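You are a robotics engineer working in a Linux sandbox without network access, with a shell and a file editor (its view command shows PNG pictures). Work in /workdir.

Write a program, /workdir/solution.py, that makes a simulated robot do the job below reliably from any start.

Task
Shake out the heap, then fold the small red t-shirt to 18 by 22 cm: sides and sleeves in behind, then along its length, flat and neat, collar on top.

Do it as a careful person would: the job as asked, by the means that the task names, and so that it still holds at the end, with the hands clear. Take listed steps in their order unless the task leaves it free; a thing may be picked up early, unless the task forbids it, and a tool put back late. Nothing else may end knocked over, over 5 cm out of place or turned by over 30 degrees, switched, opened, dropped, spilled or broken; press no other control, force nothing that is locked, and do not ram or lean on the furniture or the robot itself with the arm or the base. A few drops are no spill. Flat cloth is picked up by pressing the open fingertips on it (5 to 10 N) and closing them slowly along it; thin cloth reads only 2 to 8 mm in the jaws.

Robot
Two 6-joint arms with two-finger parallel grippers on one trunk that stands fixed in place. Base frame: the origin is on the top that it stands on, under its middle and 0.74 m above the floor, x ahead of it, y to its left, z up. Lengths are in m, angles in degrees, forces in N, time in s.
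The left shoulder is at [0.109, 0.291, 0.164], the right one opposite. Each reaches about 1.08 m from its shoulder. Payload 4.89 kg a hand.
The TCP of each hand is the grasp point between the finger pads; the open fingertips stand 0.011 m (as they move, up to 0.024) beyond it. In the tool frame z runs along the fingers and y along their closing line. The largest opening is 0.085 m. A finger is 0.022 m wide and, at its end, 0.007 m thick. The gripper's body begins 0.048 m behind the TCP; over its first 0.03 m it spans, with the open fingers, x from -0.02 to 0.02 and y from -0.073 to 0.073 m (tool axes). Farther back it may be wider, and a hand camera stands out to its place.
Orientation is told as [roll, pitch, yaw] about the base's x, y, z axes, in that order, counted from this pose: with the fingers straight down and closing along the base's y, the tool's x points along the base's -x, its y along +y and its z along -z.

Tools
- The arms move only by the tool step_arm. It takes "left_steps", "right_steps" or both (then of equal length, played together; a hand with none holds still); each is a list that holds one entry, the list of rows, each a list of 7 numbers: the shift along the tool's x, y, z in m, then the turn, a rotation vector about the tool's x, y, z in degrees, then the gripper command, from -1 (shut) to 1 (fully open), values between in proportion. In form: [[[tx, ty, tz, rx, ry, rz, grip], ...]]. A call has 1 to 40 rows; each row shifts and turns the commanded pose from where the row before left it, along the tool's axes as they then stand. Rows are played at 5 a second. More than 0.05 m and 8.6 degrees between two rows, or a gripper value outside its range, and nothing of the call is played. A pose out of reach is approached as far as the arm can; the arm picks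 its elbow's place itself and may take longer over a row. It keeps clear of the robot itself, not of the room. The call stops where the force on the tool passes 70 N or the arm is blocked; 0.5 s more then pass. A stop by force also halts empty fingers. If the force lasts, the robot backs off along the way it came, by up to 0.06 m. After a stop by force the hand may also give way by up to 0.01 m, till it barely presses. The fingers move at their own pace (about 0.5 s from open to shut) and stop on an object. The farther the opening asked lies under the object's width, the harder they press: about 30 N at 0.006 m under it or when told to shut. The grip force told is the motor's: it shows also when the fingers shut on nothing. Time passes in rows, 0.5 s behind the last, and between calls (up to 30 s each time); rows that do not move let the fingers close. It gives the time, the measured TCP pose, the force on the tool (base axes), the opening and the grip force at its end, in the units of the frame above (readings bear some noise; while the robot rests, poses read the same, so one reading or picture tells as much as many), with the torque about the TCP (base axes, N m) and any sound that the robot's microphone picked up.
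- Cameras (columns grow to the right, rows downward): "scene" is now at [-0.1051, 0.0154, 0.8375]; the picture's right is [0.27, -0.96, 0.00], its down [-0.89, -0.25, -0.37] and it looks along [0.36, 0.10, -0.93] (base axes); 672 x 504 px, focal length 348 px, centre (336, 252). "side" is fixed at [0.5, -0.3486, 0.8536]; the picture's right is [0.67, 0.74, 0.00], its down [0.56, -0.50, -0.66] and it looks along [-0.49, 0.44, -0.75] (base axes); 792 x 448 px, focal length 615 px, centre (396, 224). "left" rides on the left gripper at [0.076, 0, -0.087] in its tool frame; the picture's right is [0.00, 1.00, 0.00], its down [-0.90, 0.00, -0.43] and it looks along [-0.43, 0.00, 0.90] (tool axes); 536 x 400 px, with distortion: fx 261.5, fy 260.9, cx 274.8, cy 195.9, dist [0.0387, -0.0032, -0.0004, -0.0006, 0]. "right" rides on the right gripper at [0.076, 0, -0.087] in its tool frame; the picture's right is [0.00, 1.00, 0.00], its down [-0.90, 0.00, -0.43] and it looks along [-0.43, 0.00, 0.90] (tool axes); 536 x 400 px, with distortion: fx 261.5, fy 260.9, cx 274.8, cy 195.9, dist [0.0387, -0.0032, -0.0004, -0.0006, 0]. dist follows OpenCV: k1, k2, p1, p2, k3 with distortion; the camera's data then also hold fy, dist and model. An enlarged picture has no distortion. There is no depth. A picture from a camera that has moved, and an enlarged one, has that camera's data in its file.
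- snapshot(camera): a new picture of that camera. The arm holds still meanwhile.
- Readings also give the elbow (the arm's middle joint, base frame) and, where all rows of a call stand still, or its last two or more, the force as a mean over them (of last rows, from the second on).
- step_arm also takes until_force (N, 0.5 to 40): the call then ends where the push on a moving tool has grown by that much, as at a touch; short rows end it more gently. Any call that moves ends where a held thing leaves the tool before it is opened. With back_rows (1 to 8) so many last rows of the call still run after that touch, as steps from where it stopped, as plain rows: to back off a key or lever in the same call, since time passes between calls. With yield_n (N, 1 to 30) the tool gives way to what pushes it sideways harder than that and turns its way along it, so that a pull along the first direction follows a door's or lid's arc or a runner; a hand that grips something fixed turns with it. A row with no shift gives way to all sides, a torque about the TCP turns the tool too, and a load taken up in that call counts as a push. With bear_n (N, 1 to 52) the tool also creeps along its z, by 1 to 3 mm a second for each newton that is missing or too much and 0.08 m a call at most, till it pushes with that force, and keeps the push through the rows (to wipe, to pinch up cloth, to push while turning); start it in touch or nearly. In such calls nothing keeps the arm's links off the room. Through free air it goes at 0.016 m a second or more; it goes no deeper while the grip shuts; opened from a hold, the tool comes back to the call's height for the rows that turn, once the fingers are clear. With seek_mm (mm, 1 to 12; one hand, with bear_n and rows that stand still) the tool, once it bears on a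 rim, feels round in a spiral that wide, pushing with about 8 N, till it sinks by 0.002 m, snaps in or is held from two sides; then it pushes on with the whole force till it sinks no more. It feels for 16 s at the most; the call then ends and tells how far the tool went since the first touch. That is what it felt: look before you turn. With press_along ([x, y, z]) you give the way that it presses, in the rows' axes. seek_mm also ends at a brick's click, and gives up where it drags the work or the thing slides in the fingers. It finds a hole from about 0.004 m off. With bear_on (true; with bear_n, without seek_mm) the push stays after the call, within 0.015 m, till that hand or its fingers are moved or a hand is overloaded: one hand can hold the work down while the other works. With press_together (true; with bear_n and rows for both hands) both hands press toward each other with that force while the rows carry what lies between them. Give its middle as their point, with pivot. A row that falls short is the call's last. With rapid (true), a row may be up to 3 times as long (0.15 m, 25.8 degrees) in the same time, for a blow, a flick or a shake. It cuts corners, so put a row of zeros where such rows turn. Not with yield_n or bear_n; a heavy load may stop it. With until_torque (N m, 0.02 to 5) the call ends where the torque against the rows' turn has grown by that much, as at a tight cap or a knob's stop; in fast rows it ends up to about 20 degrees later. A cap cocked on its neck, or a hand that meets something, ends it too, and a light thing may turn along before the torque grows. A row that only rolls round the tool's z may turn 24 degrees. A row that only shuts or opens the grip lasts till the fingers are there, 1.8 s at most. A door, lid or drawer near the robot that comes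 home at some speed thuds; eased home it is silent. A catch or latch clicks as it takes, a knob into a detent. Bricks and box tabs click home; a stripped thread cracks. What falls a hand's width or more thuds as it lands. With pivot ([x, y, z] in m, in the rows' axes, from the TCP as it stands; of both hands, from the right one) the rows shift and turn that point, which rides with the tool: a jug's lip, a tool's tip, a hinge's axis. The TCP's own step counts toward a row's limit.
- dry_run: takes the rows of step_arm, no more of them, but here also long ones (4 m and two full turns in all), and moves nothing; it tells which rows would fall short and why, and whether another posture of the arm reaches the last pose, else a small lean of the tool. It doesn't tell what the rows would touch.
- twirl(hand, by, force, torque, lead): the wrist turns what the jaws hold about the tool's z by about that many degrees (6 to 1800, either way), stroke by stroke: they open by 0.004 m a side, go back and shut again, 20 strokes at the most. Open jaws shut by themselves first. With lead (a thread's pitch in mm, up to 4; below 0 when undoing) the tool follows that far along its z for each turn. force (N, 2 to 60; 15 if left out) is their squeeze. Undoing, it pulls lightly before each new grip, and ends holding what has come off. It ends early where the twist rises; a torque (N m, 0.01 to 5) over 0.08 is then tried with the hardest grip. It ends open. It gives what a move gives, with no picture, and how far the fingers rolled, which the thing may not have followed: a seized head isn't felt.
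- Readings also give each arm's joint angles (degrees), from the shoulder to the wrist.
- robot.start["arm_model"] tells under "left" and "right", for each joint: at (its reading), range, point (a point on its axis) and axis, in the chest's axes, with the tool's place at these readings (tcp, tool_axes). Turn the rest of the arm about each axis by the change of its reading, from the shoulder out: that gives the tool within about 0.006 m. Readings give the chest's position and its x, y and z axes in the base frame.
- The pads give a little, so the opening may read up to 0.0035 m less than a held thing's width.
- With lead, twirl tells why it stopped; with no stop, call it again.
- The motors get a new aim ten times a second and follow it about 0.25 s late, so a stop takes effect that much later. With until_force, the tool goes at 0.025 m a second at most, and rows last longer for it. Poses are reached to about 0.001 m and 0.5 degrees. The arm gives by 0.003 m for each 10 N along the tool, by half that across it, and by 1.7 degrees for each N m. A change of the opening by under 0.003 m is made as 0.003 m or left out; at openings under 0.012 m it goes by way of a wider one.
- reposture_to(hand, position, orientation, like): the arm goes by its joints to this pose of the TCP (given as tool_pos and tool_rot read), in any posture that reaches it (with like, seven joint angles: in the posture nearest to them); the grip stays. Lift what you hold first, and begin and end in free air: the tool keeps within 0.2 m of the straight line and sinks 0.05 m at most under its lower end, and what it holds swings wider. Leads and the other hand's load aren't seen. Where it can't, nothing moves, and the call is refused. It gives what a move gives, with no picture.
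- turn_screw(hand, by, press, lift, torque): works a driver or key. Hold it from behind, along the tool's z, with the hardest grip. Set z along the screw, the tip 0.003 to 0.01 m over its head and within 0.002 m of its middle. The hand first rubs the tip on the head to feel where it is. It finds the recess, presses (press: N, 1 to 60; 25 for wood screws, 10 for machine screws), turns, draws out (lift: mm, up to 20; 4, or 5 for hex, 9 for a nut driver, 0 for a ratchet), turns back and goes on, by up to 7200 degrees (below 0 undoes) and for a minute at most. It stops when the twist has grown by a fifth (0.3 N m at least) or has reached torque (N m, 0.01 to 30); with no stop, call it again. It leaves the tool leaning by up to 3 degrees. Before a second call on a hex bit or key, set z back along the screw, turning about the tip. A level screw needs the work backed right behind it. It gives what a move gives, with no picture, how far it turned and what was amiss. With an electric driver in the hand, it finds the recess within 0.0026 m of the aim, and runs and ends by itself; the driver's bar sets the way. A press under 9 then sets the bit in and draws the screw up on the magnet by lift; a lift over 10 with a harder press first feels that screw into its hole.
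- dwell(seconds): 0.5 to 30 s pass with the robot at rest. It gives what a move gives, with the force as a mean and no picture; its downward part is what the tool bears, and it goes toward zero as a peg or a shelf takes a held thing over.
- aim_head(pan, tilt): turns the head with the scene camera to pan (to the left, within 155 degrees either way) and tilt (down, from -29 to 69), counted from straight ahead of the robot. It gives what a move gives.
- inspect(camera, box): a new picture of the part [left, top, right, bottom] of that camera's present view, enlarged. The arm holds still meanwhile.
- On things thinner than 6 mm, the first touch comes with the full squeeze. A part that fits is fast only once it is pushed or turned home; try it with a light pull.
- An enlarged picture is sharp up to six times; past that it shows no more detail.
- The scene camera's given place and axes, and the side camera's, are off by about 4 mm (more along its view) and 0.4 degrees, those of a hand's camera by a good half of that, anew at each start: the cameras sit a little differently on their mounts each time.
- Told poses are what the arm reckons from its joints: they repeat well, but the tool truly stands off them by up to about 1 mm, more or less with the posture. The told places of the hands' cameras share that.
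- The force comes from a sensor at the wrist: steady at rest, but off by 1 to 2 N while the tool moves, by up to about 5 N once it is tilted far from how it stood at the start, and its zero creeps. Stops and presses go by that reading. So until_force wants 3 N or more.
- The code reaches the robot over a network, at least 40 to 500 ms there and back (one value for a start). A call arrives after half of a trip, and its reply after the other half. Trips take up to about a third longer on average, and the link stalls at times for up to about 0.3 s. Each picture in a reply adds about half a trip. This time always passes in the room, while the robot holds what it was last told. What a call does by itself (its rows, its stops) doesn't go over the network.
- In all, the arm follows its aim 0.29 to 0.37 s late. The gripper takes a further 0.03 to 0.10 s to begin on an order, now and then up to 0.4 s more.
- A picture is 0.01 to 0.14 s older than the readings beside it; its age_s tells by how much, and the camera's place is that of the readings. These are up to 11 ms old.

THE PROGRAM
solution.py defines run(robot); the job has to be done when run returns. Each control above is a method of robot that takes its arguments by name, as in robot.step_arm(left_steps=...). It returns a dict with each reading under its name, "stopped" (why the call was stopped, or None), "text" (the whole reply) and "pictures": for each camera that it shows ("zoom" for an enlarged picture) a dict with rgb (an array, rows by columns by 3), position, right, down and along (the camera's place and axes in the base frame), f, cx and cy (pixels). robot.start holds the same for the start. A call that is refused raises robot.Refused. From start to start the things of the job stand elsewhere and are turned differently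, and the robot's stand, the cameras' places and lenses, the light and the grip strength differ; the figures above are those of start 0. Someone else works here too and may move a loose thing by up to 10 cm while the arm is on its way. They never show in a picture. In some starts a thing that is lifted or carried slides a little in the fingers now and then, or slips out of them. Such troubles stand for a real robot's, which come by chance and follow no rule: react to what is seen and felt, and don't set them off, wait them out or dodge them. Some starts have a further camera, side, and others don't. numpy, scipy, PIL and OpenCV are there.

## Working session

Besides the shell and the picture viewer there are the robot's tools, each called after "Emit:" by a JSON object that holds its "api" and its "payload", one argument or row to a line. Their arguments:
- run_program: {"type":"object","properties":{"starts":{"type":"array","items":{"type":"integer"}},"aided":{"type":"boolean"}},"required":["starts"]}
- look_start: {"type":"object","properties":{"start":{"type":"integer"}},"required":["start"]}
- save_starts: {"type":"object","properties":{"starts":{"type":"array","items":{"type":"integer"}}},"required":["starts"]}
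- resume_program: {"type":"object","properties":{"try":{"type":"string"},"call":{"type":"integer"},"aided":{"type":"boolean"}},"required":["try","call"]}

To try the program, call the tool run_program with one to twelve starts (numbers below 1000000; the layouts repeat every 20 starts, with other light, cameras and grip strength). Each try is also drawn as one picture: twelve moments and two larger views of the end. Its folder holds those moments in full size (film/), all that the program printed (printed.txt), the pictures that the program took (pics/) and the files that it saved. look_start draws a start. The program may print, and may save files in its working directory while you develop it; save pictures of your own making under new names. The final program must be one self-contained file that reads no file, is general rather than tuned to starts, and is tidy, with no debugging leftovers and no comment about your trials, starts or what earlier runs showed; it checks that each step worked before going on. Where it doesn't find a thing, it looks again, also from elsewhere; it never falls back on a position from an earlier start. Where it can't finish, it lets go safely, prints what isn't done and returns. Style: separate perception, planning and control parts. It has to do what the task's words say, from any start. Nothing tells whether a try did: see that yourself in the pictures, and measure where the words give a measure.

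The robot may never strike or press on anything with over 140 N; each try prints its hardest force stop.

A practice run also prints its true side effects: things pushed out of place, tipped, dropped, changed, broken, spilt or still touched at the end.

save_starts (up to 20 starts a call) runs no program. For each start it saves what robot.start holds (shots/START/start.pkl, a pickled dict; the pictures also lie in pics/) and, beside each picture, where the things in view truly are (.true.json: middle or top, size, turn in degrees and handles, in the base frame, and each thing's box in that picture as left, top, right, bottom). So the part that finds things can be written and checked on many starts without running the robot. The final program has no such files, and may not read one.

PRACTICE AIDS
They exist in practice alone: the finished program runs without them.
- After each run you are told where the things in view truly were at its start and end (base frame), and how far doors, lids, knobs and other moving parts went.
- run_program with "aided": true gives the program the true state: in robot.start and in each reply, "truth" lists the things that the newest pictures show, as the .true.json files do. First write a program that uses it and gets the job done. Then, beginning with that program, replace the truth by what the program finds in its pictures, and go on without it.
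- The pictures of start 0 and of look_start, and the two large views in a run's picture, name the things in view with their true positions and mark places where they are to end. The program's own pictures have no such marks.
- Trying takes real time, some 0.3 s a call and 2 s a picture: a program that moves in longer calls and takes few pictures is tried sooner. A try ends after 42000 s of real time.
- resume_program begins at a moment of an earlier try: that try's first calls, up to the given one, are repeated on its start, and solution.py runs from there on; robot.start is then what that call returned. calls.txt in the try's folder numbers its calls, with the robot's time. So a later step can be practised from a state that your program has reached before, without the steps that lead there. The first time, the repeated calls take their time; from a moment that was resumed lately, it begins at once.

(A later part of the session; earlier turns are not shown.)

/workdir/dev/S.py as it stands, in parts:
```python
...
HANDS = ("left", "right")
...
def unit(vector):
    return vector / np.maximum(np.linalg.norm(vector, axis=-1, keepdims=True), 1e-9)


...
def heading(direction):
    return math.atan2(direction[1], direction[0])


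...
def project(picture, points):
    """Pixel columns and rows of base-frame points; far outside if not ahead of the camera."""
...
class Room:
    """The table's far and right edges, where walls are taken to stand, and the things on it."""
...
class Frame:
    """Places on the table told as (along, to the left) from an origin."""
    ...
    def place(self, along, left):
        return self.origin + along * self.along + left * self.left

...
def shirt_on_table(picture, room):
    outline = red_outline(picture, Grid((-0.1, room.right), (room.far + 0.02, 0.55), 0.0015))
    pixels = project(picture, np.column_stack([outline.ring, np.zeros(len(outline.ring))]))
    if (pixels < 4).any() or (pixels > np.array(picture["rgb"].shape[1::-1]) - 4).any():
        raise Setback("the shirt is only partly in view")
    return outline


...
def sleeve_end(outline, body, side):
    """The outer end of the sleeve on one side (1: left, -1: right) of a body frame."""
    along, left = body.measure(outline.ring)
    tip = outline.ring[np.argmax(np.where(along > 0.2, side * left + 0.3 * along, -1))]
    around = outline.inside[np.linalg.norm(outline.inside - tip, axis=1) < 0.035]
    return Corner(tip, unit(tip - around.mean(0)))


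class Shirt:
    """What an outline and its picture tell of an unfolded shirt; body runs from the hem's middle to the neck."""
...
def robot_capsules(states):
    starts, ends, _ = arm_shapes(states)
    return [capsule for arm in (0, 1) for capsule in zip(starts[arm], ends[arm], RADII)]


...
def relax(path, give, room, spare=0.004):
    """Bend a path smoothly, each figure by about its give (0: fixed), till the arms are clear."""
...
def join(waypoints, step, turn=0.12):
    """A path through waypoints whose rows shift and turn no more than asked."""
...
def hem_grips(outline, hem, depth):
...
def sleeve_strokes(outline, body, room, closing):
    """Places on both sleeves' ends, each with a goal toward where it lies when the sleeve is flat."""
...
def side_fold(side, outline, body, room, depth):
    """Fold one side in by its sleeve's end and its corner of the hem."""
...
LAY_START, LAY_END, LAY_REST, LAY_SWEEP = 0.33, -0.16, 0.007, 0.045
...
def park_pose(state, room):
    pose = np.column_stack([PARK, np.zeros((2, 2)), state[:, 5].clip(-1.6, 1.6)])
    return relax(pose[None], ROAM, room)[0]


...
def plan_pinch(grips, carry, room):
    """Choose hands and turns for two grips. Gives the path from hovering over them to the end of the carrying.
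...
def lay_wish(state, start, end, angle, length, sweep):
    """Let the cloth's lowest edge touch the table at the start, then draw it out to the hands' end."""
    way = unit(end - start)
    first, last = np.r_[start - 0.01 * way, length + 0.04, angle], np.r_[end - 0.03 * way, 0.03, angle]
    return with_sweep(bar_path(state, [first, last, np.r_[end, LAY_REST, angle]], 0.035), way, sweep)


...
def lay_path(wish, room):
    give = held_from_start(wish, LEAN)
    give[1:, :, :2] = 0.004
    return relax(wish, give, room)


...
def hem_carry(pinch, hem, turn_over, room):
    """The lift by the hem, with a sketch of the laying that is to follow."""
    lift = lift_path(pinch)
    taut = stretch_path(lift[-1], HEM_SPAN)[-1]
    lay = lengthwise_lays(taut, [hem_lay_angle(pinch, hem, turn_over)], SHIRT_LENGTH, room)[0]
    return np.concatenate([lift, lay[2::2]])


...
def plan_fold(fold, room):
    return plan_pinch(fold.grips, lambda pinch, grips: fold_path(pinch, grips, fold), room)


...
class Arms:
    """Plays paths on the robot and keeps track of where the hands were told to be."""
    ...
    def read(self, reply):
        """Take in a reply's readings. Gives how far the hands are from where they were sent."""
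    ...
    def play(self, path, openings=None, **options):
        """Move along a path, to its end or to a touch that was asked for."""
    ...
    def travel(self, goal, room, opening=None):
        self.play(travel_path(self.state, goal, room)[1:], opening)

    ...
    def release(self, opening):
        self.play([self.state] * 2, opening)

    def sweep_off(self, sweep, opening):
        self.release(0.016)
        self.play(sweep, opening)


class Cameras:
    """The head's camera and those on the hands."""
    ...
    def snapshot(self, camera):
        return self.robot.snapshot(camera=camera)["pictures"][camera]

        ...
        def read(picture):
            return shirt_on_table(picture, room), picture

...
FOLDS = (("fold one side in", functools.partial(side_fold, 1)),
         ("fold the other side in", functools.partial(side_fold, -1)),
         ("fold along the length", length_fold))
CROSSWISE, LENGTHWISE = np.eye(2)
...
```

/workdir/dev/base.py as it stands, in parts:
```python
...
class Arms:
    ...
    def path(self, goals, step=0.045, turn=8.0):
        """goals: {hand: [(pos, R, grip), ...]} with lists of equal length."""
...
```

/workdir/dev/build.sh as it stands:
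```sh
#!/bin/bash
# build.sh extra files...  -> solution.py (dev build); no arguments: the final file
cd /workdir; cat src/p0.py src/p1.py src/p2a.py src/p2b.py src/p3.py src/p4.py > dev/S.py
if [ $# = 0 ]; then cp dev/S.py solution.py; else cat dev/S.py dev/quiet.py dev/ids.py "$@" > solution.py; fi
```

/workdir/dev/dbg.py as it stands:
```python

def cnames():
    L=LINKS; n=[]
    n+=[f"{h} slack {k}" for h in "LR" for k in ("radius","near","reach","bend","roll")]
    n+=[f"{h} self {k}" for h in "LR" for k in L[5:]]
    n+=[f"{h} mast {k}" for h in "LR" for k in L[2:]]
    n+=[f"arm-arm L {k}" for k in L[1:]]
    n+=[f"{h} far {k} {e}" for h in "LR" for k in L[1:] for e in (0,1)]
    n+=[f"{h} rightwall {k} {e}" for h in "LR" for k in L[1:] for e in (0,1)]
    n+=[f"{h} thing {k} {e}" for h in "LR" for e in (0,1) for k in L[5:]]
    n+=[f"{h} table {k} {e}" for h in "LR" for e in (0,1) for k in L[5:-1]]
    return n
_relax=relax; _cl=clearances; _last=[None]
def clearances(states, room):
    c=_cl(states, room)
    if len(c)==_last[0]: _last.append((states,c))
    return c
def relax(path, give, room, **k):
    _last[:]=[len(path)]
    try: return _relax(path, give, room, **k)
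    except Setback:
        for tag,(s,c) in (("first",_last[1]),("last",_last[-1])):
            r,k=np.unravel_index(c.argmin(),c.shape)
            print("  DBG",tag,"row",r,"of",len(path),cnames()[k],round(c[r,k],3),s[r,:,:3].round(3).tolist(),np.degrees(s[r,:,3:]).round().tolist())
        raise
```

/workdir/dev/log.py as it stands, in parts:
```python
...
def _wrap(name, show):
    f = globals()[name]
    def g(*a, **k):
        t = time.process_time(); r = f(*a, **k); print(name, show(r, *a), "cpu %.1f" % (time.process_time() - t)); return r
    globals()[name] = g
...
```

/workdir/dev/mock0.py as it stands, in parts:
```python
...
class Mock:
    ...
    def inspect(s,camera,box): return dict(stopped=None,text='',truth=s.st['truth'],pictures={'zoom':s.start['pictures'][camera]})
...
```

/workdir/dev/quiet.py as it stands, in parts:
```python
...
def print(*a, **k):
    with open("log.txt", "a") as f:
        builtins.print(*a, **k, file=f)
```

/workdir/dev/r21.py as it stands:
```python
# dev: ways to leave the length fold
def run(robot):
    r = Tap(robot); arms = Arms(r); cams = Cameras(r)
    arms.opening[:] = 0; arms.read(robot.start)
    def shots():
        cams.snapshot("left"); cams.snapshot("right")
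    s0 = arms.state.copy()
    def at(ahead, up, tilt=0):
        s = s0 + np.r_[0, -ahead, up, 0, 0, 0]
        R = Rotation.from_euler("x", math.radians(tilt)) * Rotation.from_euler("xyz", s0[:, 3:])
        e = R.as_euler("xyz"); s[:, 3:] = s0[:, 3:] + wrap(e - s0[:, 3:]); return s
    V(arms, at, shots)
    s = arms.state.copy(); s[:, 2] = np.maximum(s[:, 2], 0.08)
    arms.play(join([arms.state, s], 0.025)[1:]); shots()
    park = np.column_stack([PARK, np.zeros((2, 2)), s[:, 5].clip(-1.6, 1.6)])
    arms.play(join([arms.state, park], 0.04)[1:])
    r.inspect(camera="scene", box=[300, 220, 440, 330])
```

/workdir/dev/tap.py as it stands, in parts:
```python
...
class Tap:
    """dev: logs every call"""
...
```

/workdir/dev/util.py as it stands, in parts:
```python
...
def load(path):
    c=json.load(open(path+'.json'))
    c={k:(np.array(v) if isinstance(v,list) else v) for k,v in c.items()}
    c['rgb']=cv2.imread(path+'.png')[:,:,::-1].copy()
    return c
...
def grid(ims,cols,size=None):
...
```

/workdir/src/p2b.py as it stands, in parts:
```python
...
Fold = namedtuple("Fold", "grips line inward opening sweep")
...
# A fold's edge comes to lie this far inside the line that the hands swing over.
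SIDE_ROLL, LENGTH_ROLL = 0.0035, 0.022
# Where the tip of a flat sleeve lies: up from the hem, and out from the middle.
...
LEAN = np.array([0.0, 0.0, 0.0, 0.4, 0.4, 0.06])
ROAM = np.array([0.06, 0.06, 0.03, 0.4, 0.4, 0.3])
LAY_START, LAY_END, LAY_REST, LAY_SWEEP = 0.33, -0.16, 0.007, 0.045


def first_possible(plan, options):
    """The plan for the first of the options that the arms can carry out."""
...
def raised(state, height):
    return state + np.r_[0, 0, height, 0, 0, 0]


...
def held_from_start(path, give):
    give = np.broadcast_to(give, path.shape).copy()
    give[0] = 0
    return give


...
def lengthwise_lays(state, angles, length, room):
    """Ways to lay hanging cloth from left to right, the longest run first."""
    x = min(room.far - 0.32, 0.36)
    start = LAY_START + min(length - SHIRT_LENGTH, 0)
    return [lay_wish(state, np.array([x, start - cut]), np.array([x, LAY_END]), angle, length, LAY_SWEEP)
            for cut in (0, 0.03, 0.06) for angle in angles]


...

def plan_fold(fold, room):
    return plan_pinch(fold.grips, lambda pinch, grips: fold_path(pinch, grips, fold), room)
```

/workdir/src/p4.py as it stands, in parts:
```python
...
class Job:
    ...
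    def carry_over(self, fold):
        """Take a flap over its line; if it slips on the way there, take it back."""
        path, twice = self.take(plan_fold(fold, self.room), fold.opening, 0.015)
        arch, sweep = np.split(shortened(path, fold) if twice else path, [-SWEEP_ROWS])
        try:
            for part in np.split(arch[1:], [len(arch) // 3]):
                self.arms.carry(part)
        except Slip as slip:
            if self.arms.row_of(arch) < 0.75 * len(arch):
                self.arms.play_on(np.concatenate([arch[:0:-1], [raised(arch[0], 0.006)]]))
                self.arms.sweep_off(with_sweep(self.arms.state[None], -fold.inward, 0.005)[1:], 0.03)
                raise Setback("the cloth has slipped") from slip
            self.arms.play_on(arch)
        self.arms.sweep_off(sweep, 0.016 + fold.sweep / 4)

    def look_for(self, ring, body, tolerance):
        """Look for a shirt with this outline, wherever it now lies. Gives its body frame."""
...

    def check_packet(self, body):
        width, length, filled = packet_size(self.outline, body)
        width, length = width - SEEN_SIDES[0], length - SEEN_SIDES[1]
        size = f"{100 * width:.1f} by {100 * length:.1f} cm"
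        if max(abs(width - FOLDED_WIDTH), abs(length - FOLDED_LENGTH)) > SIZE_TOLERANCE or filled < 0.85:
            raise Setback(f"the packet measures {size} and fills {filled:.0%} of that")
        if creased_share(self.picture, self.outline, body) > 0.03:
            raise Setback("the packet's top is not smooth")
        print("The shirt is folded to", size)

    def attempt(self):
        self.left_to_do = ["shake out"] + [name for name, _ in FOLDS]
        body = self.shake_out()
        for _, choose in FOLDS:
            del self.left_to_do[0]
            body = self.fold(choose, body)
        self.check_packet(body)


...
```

```bash
cd /workdir; cat > dev/margin.py <<'E'
import sys,glob,re,json,pickle; sys.path.insert(0,'/workdir/dev')
from S import *; import util
def room_of(run,s):
    d=f'/workdir/runs/{run}_start{s}'
    c=[util.load(d+f'/pics/000_{h}') for h in HANDS]; st=np.array([[*(k['position']+[0.076,0,-0.11]),0,0,0] for k in c])
    return Room(util.load(d+'/pics/002_scene'),robot_capsules(st))
big=room_of('024',110)
p=util.load('/workdir/runs/024_start109/pics/067_zoom')
def ok(f):
    try: f(); return 'Y'
    except Setback: return '-'
for run,s in eval(sys.argv[1]):
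    room=room_of(run,s); print(s,'far %.3f'%room.far,'nominal x %.3f'%min(room.far-0.32,0.36))
    b0=Shirt(shirt_on_table(p,big),p,LENGTHWISE).body; x0=b0.place(0.2,0)[0]
    for x in np.arange(0.26,0.361,0.015):
        q=dict(p); q['position']=p['position']+[x-x0,0,0]; o=shirt_on_table(q,big); sh=Shirt(o,q,LENGTHWISE)
        r=[ok(lambda: plan_fold(c(o,sh.body,room,0),room)) for _,c in FOLDS]
        r+=[' ']+[ok(lambda: plan_pinch(hem_grips(o,sh.hem,0),lambda pinch,_: hem_carry(pinch,sh.hem,t,room),room)) for t in (False,True)]
        r+=[' ']+[ok(lambda: plan_pinch(sleeve_strokes(o,sh.body,room,heading(w)),stroke_path,room)) for w in (sh.body.left,sh.body.along)]
        st=np.array([[0.4,0.21,0.52,0,0,1.57],[0.4,-0.11,0.52,0,0,1.57]])
        r+=[' ']+[ok(lambda: lay_path(lay_wish(st,np.array([x,LAY_START-cut]),np.array([x,LAY_END]),-1.57,0.41,LAY_SWEEP),room)) for cut in (0,0.03,0.06)]
        print('  x %.3f'%x,''.join(r),'sleeve in by %.3f'%(np.linalg.norm(side_fold(-1,o,sh.body,room,0).grips[0].place-sleeve_end(o,sh.body,-1).place)))
E
(OMP_NUM_THREADS=1 python dev/margin.py "[('024',100),('022',34)]" > /tmp/a 2>&1 &  OMP_NUM_THREADS=1 python dev/margin.py "[('022',33),('024',108)]" > /tmp/b 2>&1; wait); cat /tmp/a /tmp/b
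```

```text
100 far 0.612 nominal x 0.292
  x 0.260 YYY Y- YY YYY sleeve in by 0.014
  x 0.275 YYY YY YY YYY sleeve in by 0.014
  x 0.290 YYY YY YY YYY sleeve in by 0.014
  x 0.305 YYY YY YY YYY sleeve in by 0.014
  x 0.320 YYY YY YY YYY sleeve in by 0.030
  x 0.335 YYY YY -Y YYY sleeve in by 0.042
  x 0.350 Y-Y YY -Y YYY sleeve in by 0.042
34 far 0.604 nominal x 0.284
  x 0.260 YYY Y- YY YYY sleeve in by 0.014
  x 0.275 YYY YY YY YYY sleeve in by 0.014
  x 0.290 YYY YY YY YYY sleeve in by 0.014
  x 0.305 YYY YY YY YYY sleeve in by 0.022
  x 0.320 YYY YY YY YYY sleeve in by 0.038
  x 0.335 YYY YY -Y YYY sleeve in by 0.042
  x 0.350 Y-Y YY -Y YYY sleeve in by 0.042
33 far 0.640 nominal x 0.320
  x 0.260 YYY Y- YY YYY sleeve in by 0.014
  x 0.275 YYY YY YY YYY sleeve in by 0.014
  x 0.290 YYY YY YY YYY sleeve in by 0.014
  x 0.305 YYY YY YY YYY sleeve in by 0.014
  x 0.320 YYY YY YY YYY sleeve in by 0.014
  x 0.335 YYY YY YY YYY sleeve in by 0.016
  x 0.350 YYY YY YY YYY sleeve in by 0.032
108 far 0.620 nominal x 0.300
  x 0.260 YYY Y- YY YYY sleeve in by 0.014
  x 0.275 YYY YY YY YYY sleeve in by 0.014
  x 0.290 YYY YY YY YYY sleeve in by 0.014
  x 0.305 YYY YY YY YYY sleeve in by 0.014
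  x 0.320 YYY YY YY YYY sleeve in by 0.022
  x 0.335 YYY YY -Y YYY sleeve in by 0.036
  x 0.350 YYY YY -Y YYY sleeve in by 0.042
```

```bash
cd /workdir; python - <<'E'
def sub(f,a,b):
    s=open(f).read(); assert s.count(a)==1,(f,a,s.count(a)); open(f,'w').write(s.replace(a,b))
sub('src/p2b.py','min(room.far - 0.32, 0.36)','min(room.far - 0.315, 0.36)')
sub('src/p2b.py','''def plan_fold(fold, room):''','''def unhook_path(state, fold, room):
    """Rise and go back a little, so that cloth which has curled round a finger slackens and drops off."""
    back = state - np.r_[fold.sweep / 2 * fold.inward, 0, 0, 0, 0]
    path = join([state, raised(state, 0.01), raised(back, 0.035), raised(back, 0.1)], 0.02)
    return relax(path, held_from_start(path, ROAM), room)


def plan_fold(fold, room):''')
sub('src/p4.py','''        self.arms.sweep_off(sweep, 0.016 + fold.sweep / 4)
''','''        self.arms.sweep_off(sweep, 0.016 + fold.sweep / 4)
        self.arms.play(unhook_path(self.arms.state, fold, self.room)[1:])
''')
E
cat > dev/r21v.py <<'E'
class Free:
    far, right = 0.66, -0.55
    def thing_gap(s, p): return np.ones(p.shape[:-1])
def V(arms, at, shots):
    arms.release(0.016)
    arms.play([at(0.012 * k, 0) for k in range(1, 6)], 0.031); shots()
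    fold = Fold(None, None, np.array([0.0, -1.0]), 0.04, 0.06)
    path = unhook_path(arms.state, fold, Free()); print(path.round(3).tolist())
    arms.play(path[1:])
E
dev/build.sh dev/tap.py dev/r21.py dev/r21v.py; python -c "import solution"
```

```text
(no output)
```

Emit:
{"api": "resume_program", "payload": {
  "try": "024_start109",
  "call": 88
}}

```text
start 109: the program ran to its end; ended at 224 s after 10 calls; force stops 0; side effects: none; picture: runs/029_start109/film.png
truly, at the start (base frame, m): small red t-shirt middle [0.232, 0.052, 0.032], its own corners (two of the hem, then the upper outer ends) [[0.311, 0.056, 0.001], [0.239, 0.047, 0.001], [0.183, 0.15, 0.001], [0.287, -0.025, 0.001]], the middle of its top edge [0.148, 0.074, 0.005], 20% lying open; welcome sign middle [0.617, -0.114, 0.025], turned -90.0 degrees; ironing basket middle [0.517, -0.411, 0.045], turned 0.0 degrees
truly, at the end (base frame, m): small red t-shirt middle [0.338, -0.074, 0.014], its own corners (two of the hem, then the upper outer ends) [[0.353, -0.195, 0.004], [0.301, -0.176, 0.009], [0.371, -0.058, 0.022], [0.329, -0.045, 0.016]], the middle of its top edge [0.327, -0.161, 0.009], 28% lying open; ironing basket middle [0.517, -0.411, 0.045], turned 0.0 degrees; welcome sign middle [0.617, -0.114, 0.025], turned -90.0 degrees
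```

```bash
cd /workdir; cp dev/clean_024.py solution.py; grep TRUTH runs/022_start32/log.txt | tail -1; for s in 32 33 34 35 36 37 38 39 40 41 42 43; do echo $s $(grep TRUTH runs/022_start$s/log.txt | grep -o "'top_z': [0-9.]*" | cut -d' ' -f2 | tr '\n' ' '); done; cat dev/v17.py | head -50
```

```text
   TRUTH {'centre': [0.354, -0.086, 0.013], 'corners': [[0.262, -0.202, 0.015], [0.432, -0.205, 0.002], [0.443, 0.003, 0.021], [0.267, 0.008, 0.006]], 'top_z': 0.05, 'own_corners': [[0.366, -0.191, 0.014], [0.324, -0.2, 0.017], [0.409, -0.075, 0.02], [0.365, -0.118, 0.005]], 'lies_open': 0.27, 'neck': [0.341, -0.171, 0.033]}
32 0.111 0.111 0.111 0.538 0.028 0.539 0.031 0.021 0.025 0.03 0.05 0.05
33 0.111 0.111 0.111 0.54 0.032 0.539 0.024 0.02 0.032 0.045 0.045
34 0.111 0.111 0.111 0.536 0.035 0.543 0.027 0.54 0.032 0.022 0.028 0.035 0.049 0.049
35 0.111 0.111 0.111 0.545 0.031 0.54 0.025 0.03 0.034 0.047 0.047
36 0.111 0.111 0.111 0.542 0.029 0.54 0.026 0.027 0.032 0.039 0.039
37 0.111 0.111 0.111 0.539 0.033 0.539 0.019 0.541 0.032 0.023 0.023 0.035 0.041 0.041
38 0.111 0.111 0.111 0.54 0.033 0.543 0.032 0.021 0.034 0.045 0.052 0.052
39 0.111 0.111 0.111 0.538 0.036 0.537 0.025 0.547 0.035 0.027 0.042 0.034 0.045 0.045
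40 0.111 0.111 0.111 0.537 0.032 0.545 0.032 0.021 0.029 0.029 0.041 0.041
41 0.111 0.111 0.111 0.538 0.033 0.539 0.023 0.541 0.031 0.027 0.039 0.034 0.041 0.041
42 0.111 0.111 0.111 0.536 0.031 0.541 0.031 0.022 0.037 0.037 0.041 0.041
43 0.111 0.111 0.111 0.551 0.035 0.54 0.022 0.539 0.027 0.017 0.025 0.03 0.045 0.045

def variant(i):
    global SHOULDER_INSET, LENGTH_OPENING, SHOULDER_REST, MOST_LIFTS
    a, b, c = (.018, .04, .02), (.015, .04, .02), (.018, .04, .024)
    V = (a, b, c)[(i or 0) % 3]
    print("variant", i, V)
    SHOULDER_INSET, LENGTH_OPENING, SHOULDER_REST = V
    MOST_LIFTS = 6
_wrap("creased_share", lambda r, *a: round(float(r), 4))
_check = Job.check_packet
def check_packet(s, body):
    try:
        _check(s, body)
    except Setback as e:
        print("CHECK FAILED", e)
    c = s.outline.centre
    s.cameras.enlarged([[*(c + [a, b]), 0] for a in (-.15, .15) for b in (-.17, .17)])
Job.check_packet = check_packet
_carry_over = Job.carry_over
def carry_over(s, fold):
    if fold.sweep < 0.05: return _carry_over(s, fold)
    play = s.arms.play
    def seen(*a, **k):
        play(*a, **k)
        if "until_force" in k or s.arms.opening.max() < 0.035 and "bear_n" not in k: [s.cameras.snapshot(h) for h in HANDS]
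    s.arms.play = seen
    try: _carry_over(s, fold)
    finally: del s.arms.play
Job.carry_over = carry_over
_reopen = Arms.reopen
def reopen(s, hands, opening):
    print("REPINCH", hands, s.widths); _reopen(s, hands, opening)
Arms.reopen = reopen
```

```bash
cd /workdir; cat > dev/r22.py <<'E'
# dev: pat the packet
class Free:
    far, right = 0.66, -0.55
    def thing_gap(s, p): return np.ones(p.shape[:-1])
def run(robot):
    r = Tap(robot); arms = Arms(r); cams = Cameras(r); room = Free()
    arms.opening[:] = 0; arms.read(robot.start); s0 = arms.state.copy()
    arms.release(0.016)
    arms.play([s0 + np.r_[0, -0.012 * k, 0, 0, 0, 0] for k in range(1, 6)], 0.031)
    arms.play(unhook_path(arms.state, Fold(None, None, np.array([0.0, -1.0]), 0.04, 0.06), room)[1:])
    def look():
        arms.travel(park_pose(arms.state, room), room)
        r.inspect(camera="scene", box=[300, 220, 440, 330])
        p = cams.snapshot("side"); px = project(p, [[x, y, 0] for x in (0.2, 0.48) for y in (-0.22, 0.08)])
        r.inspect(camera="side", box=np.r_[px.min(0).clip(0), px.max(0).clip(0, (792, 448))].round().astype(int).tolist())
    look()
    s = arms.state.copy()
    def at(x, y, z):
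        t = s.copy(); t[0] = x, y, z, 0, 0, 0; return t
    arms.travel(at(0.30, -0.03, 0.06), room, 0.045)
    path = []
    for x, y in ((0.30, -0.02), (0.34, -0.02), (0.38, -0.03), (0.38, -0.06), (0.34, -0.06), (0.30, -0.06)):
        path += [at(x, y, 0.055), at(x, y, 0.03), at(x, y, 0.008), at(x, y, 0.008), at(x, y, 0.03), at(x, y, 0.055)]
    arms.play(path)
    look()
E
dev/build.sh dev/tap.py dev/r22.py; python -c "import solution"
```

```text
(no output)
```

Emit:
{"api": "resume_program", "payload": {
  "try": "024_start109",
  "call": 88,
  "aided": true
}}

```text
start 109: the program ran to its end; ended at 240 s after 13 calls; force stops 0; side effects: none; picture: runs/030_start109/film.png
truly, at the start (base frame, m): small red t-shirt middle [0.232, 0.052, 0.032], its own corners (two of the hem, then the upper outer ends) [[0.311, 0.056, 0.001], [0.239, 0.047, 0.001], [0.183, 0.15, 0.001], [0.287, -0.025, 0.001]], the middle of its top edge [0.148, 0.074, 0.005], 20% lying open; welcome sign middle [0.617, -0.114, 0.025], turned -90.0 degrees; ironing basket middle [0.517, -0.411, 0.045], turned 0.0 degrees
truly, at the end (base frame, m): small red t-shirt middle [0.337, -0.073, 0.012], its own corners (two of the hem, then the upper outer ends) [[0.353, -0.195, 0.004], [0.301, -0.176, 0.01], [0.37, -0.056, 0.019], [0.328, -0.041, 0.011]], the middle of its top edge [0.326, -0.161, 0.009], 29% lying open; ironing basket middle [0.517, -0.411, 0.045], turned 0.0 degrees; welcome sign middle [0.617, -0.114, 0.025], turned -90.0 degrees
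```

```bash
cd /workdir; cp dev/clean_024.py solution.py; grep -E "TRUTH|^#" runs/030_start109/log.txt | cut -c1-230; python - <<'E'
import sys,glob; sys.path.insert(0,'/workdir/dev')
from util import *
fs=sorted(glob.glob('/workdir/runs/030_start109/pics/*zoom.png'))[-4:]
cv2.imwrite('/workdir/dev/v.jpg',grid([cv2.imread(f) for f in fs],2,(800,560)),[1,90])
E
```

```text
   TRUTH {'centre': [0.332, -0.059, 0.014], 'corners': [[0.244, -0.19, 0.012], [0.415, -0.195, 0.006], [0.423, 0.027, 0.008], [0.238, 0.015, 0.008]], 'top_z': 0.045, 'own_corners': [[0.355, -0.181, 0.006], [0.305, -0.167, 0.011], 
#1 step_arm 2 {} real 34 clock 214.3 
#2 step_arm 5 {} real 39 clock 216.1 
#3 step_arm 7 {} real 37 clock 218.3 
#4 step_arm 18 {} real 16 clock 222.7 
#5 inspect  {'camera': 'scene', 'box': [300, 220, 440, 330]} real 2 clock None 
   TRUTH {'centre': [0.338, -0.074, 0.014], 'corners': [[0.412, -0.213, 0.012], [0.436, 0.005, 0.006], [0.251, 0.014, 0.008], [0.239, -0.195, 0.011]], 'top_z': 0.041, 'own_corners': [[0.353, -0.195, 0.004], [0.301, -0.176, 0.009],
#6 snapshot  {'camera': 'side'} real 1 clock None 
#7 inspect  {'camera': 'side', 'box': [311, 317, 603, 448]} real 1 clock None 
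#8 step_arm 15 {} real 9 clock 227.2 
#9 step_arm 36 {} real 123 clock 235.2 
#10 step_arm 16 {} real 11 clock 239.2 
#11 inspect  {'camera': 'scene', 'box': [300, 220, 440, 330]} real 1 clock None 
   TRUTH {'centre': [0.337, -0.073, 0.012], 'corners': [[0.412, -0.213, 0.012], [0.436, 0.005, 0.006], [0.261, 0.024, 0.011], [0.238, -0.196, 0.01]], 'top_z': 0.037, 'own_corners': [[0.353, -0.195, 0.004], [0.301, -0.176, 0.01], [
#12 snapshot  {'camera': 'side'} real 2 clock None 
#13 inspect  {'camera': 'side', 'box': [311, 317, 603, 448]} real 2 clock None 
```

View /workdir/dev/v.jpg

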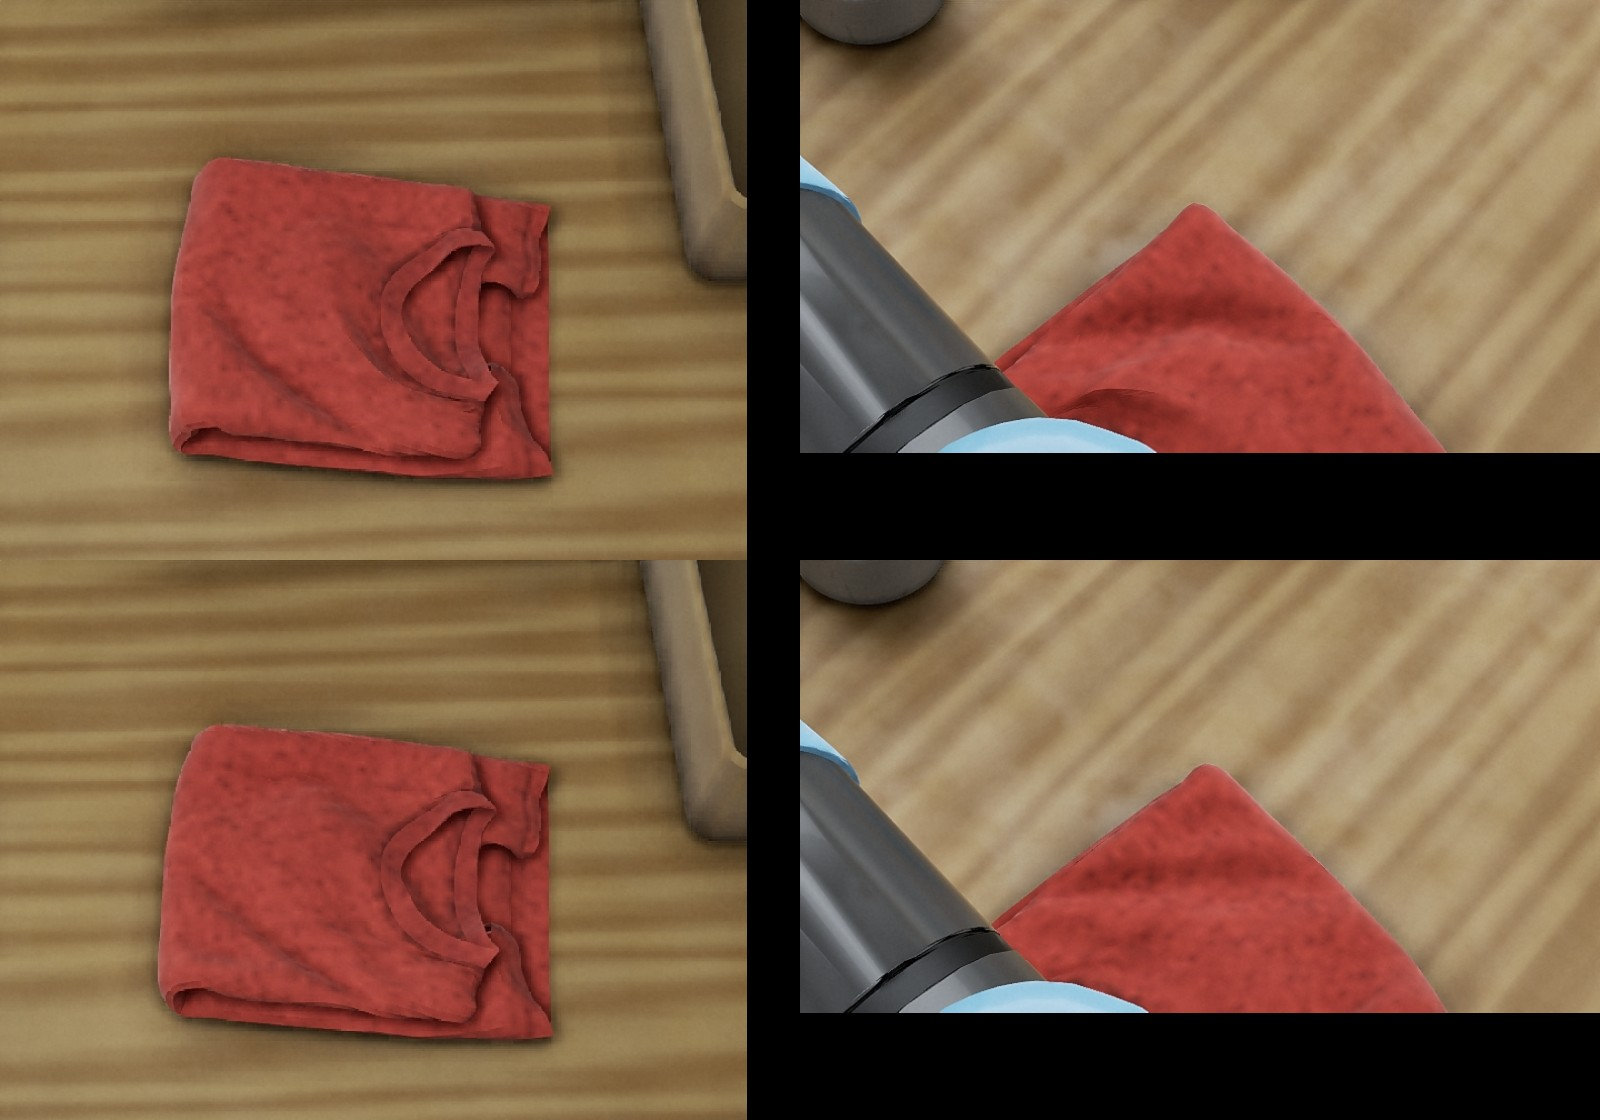

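```bash
cd /workdir; python - <<'E'
def sub(f,a,b):
    s=open(f).read(); assert s.count(a)==1,(f,a,s.count(a)); open(f,'w').write(s.replace(a,b))
s=open('src/p2b.py').read()
open('src/p2b.py','w').write(s+'''

def pat_path(state, packet, room):
    """The left hand's fingertips press the packet down place by place, from its fold toward the collar."""
    yaw = (heading(packet.along) % math.pi) - math.pi / 2
    path = np.array([[[*packet.place(along, left), height, 0, 0, yaw], state[1]]
                     for along, way in zip(PAT_ALONG, itertools.cycle((1, -1)))
                     for left in way * PAT_ACROSS for height in PAT_HEIGHTS])
    return relax(path, LEAN, room)
''')
sub('src/p2b.py','''LAY_START, LAY_END, LAY_REST, LAY_SWEEP = 0.33, -0.16, 0.007, 0.045
''','''LAY_START, LAY_END, LAY_REST, LAY_SWEEP = 0.33, -0.16, 0.007, 0.045
PAT_OPENING, PAT_ALONG, PAT_ACROSS = 0.03, (0.065, 0.0), np.linspace(-0.054, 0.054, 4)
PAT_HEIGHTS = (0.06, 0.06, 0.03, 0.005, 0.005, 0.03, 0.06)
''')
sub('src/p4.py','''    def check_packet(self, body):
''','''    def pat_flat(self, body):
        path = pat_path(self.arms.state, Frame(self.outline.centre, body.along), self.room)
        self.arms.travel(path[0], self.room, PAT_OPENING)
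        self.arms.play(path[1:])

    def check_packet(self, body):
''')
s=open('dev/r22.py').read()
i=s.index('    s = arms.state.copy()\n    def at'); j=s.rindex('    look()')
s=s[:i]+'''    path = pat_path(arms.state, Frame(np.array([0.338, -0.095]), unit(np.array([0.08, 1]))), room)
    arms.travel(path[0], room, PAT_OPENING)
    arms.play(path[1:12]); arms.play(path[12:])
'''+s[j:]
open('dev/r22.py','w').write(s)
E
dev/build.sh dev/tap.py dev/r22.py; python -c "import solution"
```

```text
(no output)
```

Emit:
{"api": "resume_program", "payload": {
  "try": "024_start109",
  "call": 88,
  "aided": true
}}

```text
start 109: the program ran to its end; ended at 246 s after 15 calls; force stops 0; side effects: none; picture: runs/031_start109/film.png
truly, at the start (base frame, m): small red t-shirt middle [0.232, 0.052, 0.032], its own corners (two of the hem, then the upper outer ends) [[0.311, 0.056, 0.001], [0.239, 0.047, 0.001], [0.183, 0.15, 0.001], [0.287, -0.025, 0.001]], the middle of its top edge [0.148, 0.074, 0.005], 20% lying open; welcome sign middle [0.617, -0.114, 0.025], turned -90.0 degrees; ironing basket middle [0.517, -0.411, 0.045], turned 0.0 degrees
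truly, at the end (base frame, m): small red t-shirt middle [0.338, -0.075, 0.011], its own corners (two of the hem, then the upper outer ends) [[0.353, -0.197, 0.004], [0.3, -0.176, 0.009], [0.37, -0.058, 0.018], [0.328, -0.043, 0.011]], the middle of its top edge [0.328, -0.162, 0.009], 29% lying open; ironing basket middle [0.517, -0.411, 0.045], turned 0.0 degrees; welcome sign middle [0.617, -0.114, 0.025], turned -90.0 degrees
```

```bash
cd /workdir; cp dev/clean_024.py solution.py; sed -n '/^#8 /,$p' runs/031_start109/log.txt | cut -c1-200; python - <<'E'
import sys,glob; sys.path.insert(0,'/workdir/dev')
from util import *
fs=sorted(glob.glob('/workdir/runs/031_start109/pics/*zoom.png'))[-4::2]
cv2.imwrite('/workdir/dev/v.jpg',grid([cv2.imread(f) for f in fs],2,(700,520)),[1,90])
E
```

```text
#8 step_arm 14 {} real 8 clock 226.9 
      l [0.3979, -0.0352, 0.0852] [0.2, 0.2, -4.5] F [-0.3, 0.3, 0.2] w 0.0307 0.1
      r [0.4508, -0.2994, 0.2451] [-0.1, 0.1, 92.0] F [-0.2, -0.2, 0.1] w 0.0316 0.0
#9 step_arm 11 {} real 56 clock 230.5 
      l [0.3617, -0.0318, 0.0328] [-0.2, -0.2, -4.6] F [-1.3, 1.7, 11.5] w 0.0304 2.0
      r [0.4509, -0.2991, 0.2454] [-0.2, 0.1, 92.0] F [-0.3, -0.2, 0.3] w 0.0316 0.1
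#10 step_arm 40 {} real 115 clock 239.3 
      l [0.3914, -0.0982, 0.0846] [0.1, -0.1, -4.6] F [-0.1, 0.2, 0.0] w 0.0293 0.1
      r [0.4508, -0.299, 0.2453] [-0.2, 0.1, 92.0] F [0.0, 0.0, 0.4] w 0.0316 0.0
#11 step_arm 5 {} real 26 clock 241.1 
      l [0.3916, -0.0994, 0.0851] [0.0, -0.1, -4.6] F [-0.4, 0.1, -0.1] w 0.0293 0.1
      r [0.4508, -0.2989, 0.2453] [-0.2, 0.1, 92.0] F [0.0, 0.2, 0.4] w 0.0316 0.2
#12 step_arm 16 {} real 11 clock 245.1 
      l [0.4485, 0.4103, 0.2439] [-0.1, 0.0, -4.6] F [-0.1, 0.1, 0.5] w 0.0293 0.0
      r [0.4487, -0.3, 0.2441] [-0.1, 0.1, 92.0] F [1.0, -0.2, -0.5] w 0.0316 0.1
#13 inspect  {'camera': 'scene', 'box': [300, 220, 440, 330]} real 2 clock None 
   TRUTH {'centre': [0.338, -0.075, 0.011], 'corners': [[0.412, -0.214, 0.011], [0.436, 0.005, 0.005], [0.263, 0.023, 0.01], [0.237, -0.196, 0.01]], 'top_z': 0.035, 'own_corners': [[0.353, -0.197, 0.0
#14 snapshot  {'camera': 'side'} real 1 clock None 
#15 inspect  {'camera': 'side', 'box': [311, 317, 603, 448]} real 1 clock None 
```

View /workdir/dev/v.jpg

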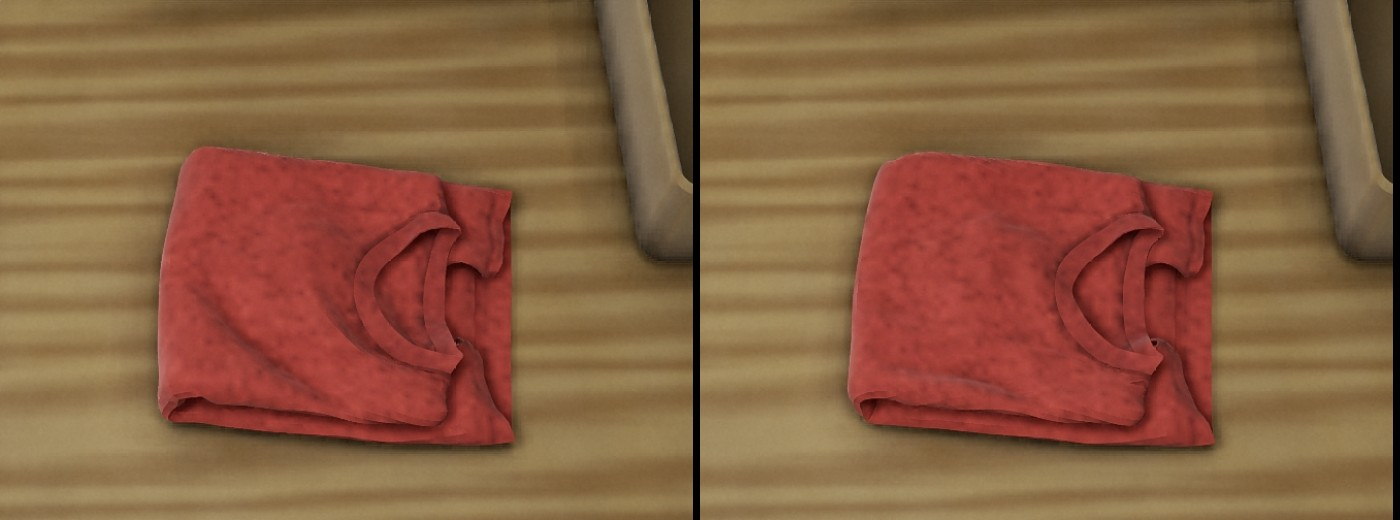

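```bash
cd /workdir; python - <<'E'
def sub(f,a,b):
    s=open(f).read(); assert s.count(a)==1,(f,a,s.count(a)); open(f,'w').write(s.replace(a,b))
sub('src/p2b.py','SIDE_ROLL, LENGTH_ROLL = 0.0035, 0.022','SIDE_ROLL, LENGTH_ROLL = 0.0035, 0.017')
sub('src/p4.py','''        path = pat_path(self.arms.state, Frame(self.outline.centre, body.along), self.room)
        self.arms.travel(path[0], self.room, PAT_OPENING)
        self.arms.play(path[1:])
''','''        """Press the folded shirt down. Gives the body frame as it then lies."""
        try:
            path = pat_path(self.arms.state, Frame(self.outline.centre, body.along), self.room)
            self.arms.travel(path[0], self.room, PAT_OPENING)
            self.arms.play(path[1:])
        except Setback as setback:
            print("Not patted flat all over:", setback)
        return self.look_for(self.outline.ring, body, 0.014)
''')
sub('src/p4.py','''        self.check_packet(body)
''','''        self.check_packet(self.pat_flat(body))
''')
E
cat > dev/v19.py <<'E'
# dev: extra logging
_wrap("creased_share", lambda r, *a: round(float(r), 4))
_wrap("pat_path", lambda r, *a: (len(r), np.degrees(r[0, :, 3:]).round().tolist(), "lean", np.degrees(np.abs(r[:, :, 3:5]).max()).round()))
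_wrap("unhook_path", lambda r, *a: (len(r), (r[-1] - r[0]).round(3).tolist()))
_reopen = Arms.reopen
def reopen(s, hands, opening):
    print("REPINCH", hands, s.widths); _reopen(s, hands, opening)
Arms.reopen = reopen
E
dev/build.sh dev/tap.py dev/dbg.py dev/log.py dev/v19.py; dev/mk.sh "0 1 2 3" "4 5 6 10" 'Trying\|Setback\|folded\|FAILED\|Not \|pat_path'; grep unhook /tmp/m0/log.txt | head -6; cat dev/sizes.py
```

```text
== mock 0 clock 173.6
== mock 1 clock 172.6
== mock 2 clock 173.0
== mock 3 clock 172.8
pat_path (56, [[0.0, 0.0, 1.0], [0.0, 0.0, 1.0]], 'lean', np.float64(0.0)) cpu 0.0
The shirt is folded to 17.0 by 23.4 cm
pat_path (56, [[0.0, 0.0, 1.0], [0.0, 0.0, 1.0]], 'lean', np.float64(0.0)) cpu 0.0
The shirt is folded to 17.0 by 23.5 cm
pat_path (56, [[0.0, 0.0, 2.0], [0.0, 0.0, 3.0]], 'lean', np.float64(0.0)) cpu 0.0
The shirt is folded to 17.0 by 23.5 cm
pat_path (56, [[0.0, 0.0, -1.0], [0.0, 0.0, 92.0]], 'lean', np.float64(0.0)) cpu 0.0
The shirt is folded to 17.0 by 23.5 cm
== mock 4 clock 209.8
== mock 5 clock 210.0
== mock 6 clock 213.0
== mock 10 clock 212.4
pat_path (56, [[0.0, 0.0, -4.0], [0.0, 0.0, 92.0]], 'lean', np.float64(0.0)) cpu 0.0
The shirt is folded to 17.1 by 23.5 cm
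pat_path (56, [[0.0, 0.0, 2.0], [0.0, 0.0, 2.0]], 'lean', np.float64(0.0)) cpu 0.0
The shirt is folded to 17.1 by 23.6 cm
pat_path (56, [[0.0, 0.0, 1.0], [0.0, 0.0, 1.0]], 'lean', np.float64(0.0)) cpu 0.0
The shirt is folded to 17.0 by 23.6 cm
pat_path (56, [[0.0, 0.0, 1.0], [0.0, 0.0, 1.0]], 'lean', np.float64(0.0)) cpu 0.0
The shirt is folded to 17.1 by 23.5 cm
unhook_path (8, [[-0.014, -0.0, 0.1, 0.0, 0.0, 0.0], [-0.002, 0.002, 0.099, -0.117, -0.016, -0.0]]) cpu 0.0
unhook_path (8, [[0.014, 0.0, 0.1, 0.0, 0.0, 0.0], [0.014, 0.0, 0.1, 0.0, 0.0, 0.0]]) cpu 0.0
unhook_path (8, [[-0.0, 0.03, 0.1, 0.0, 0.0, 0.0], [-0.0, 0.03, 0.1, 0.0, 0.0, 0.0]]) cpu 0.0
unhook_path (8, [[-0.014, -0.0, 0.1, 0.0, 0.0, 0.0], [-0.008, 0.002, 0.099, -0.062, -0.017, -0.0]]) cpu 0.0
unhook_path (8, [[0.014, 0.0, 0.1, 0.0, 0.0, 0.0], [0.014, 0.0, 0.1, 0.0, 0.0, 0.0]]) cpu 0.0
unhook_path (8, [[-0.0, 0.03, 0.1, 0.0, 0.0, 0.0], [-0.0, 0.03, 0.1, 0.0, 0.0, 0.0]]) cpu 0.0
import sys,glob,ast,numpy as np,cv2
for d in sorted(glob.glob(f'/workdir/runs/{sys.argv[1]}_start*'),key=lambda d:int(d.split('start')[-1])):
    L=open(d+'/log.txt').read().split('\n'); T=[ast.literal_eval(l[9:]) for l in L if l.startswith('   TRUTH')]; t=T[-1]; c=np.array(t['corners'])[:,:2]
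    e=np.linalg.norm(c-np.roll(c,1,0),axis=1); u=np.abs((c-np.roll(c,1,0))[:,0])>0.1
    print(d.split('start')[-1],'widths',e[u].round(3),'lengths',e[~u].round(3),'rect',np.sort(cv2.minAreaRect(c.astype(np.float32))[1]).round(3),'top',t['top_z'],'open',t['lies_open'],'cz',t['centre'][2],'neck z',t['neck'][2],[l[12:36] for l in L if l.startswith('packet')][-1:])
```

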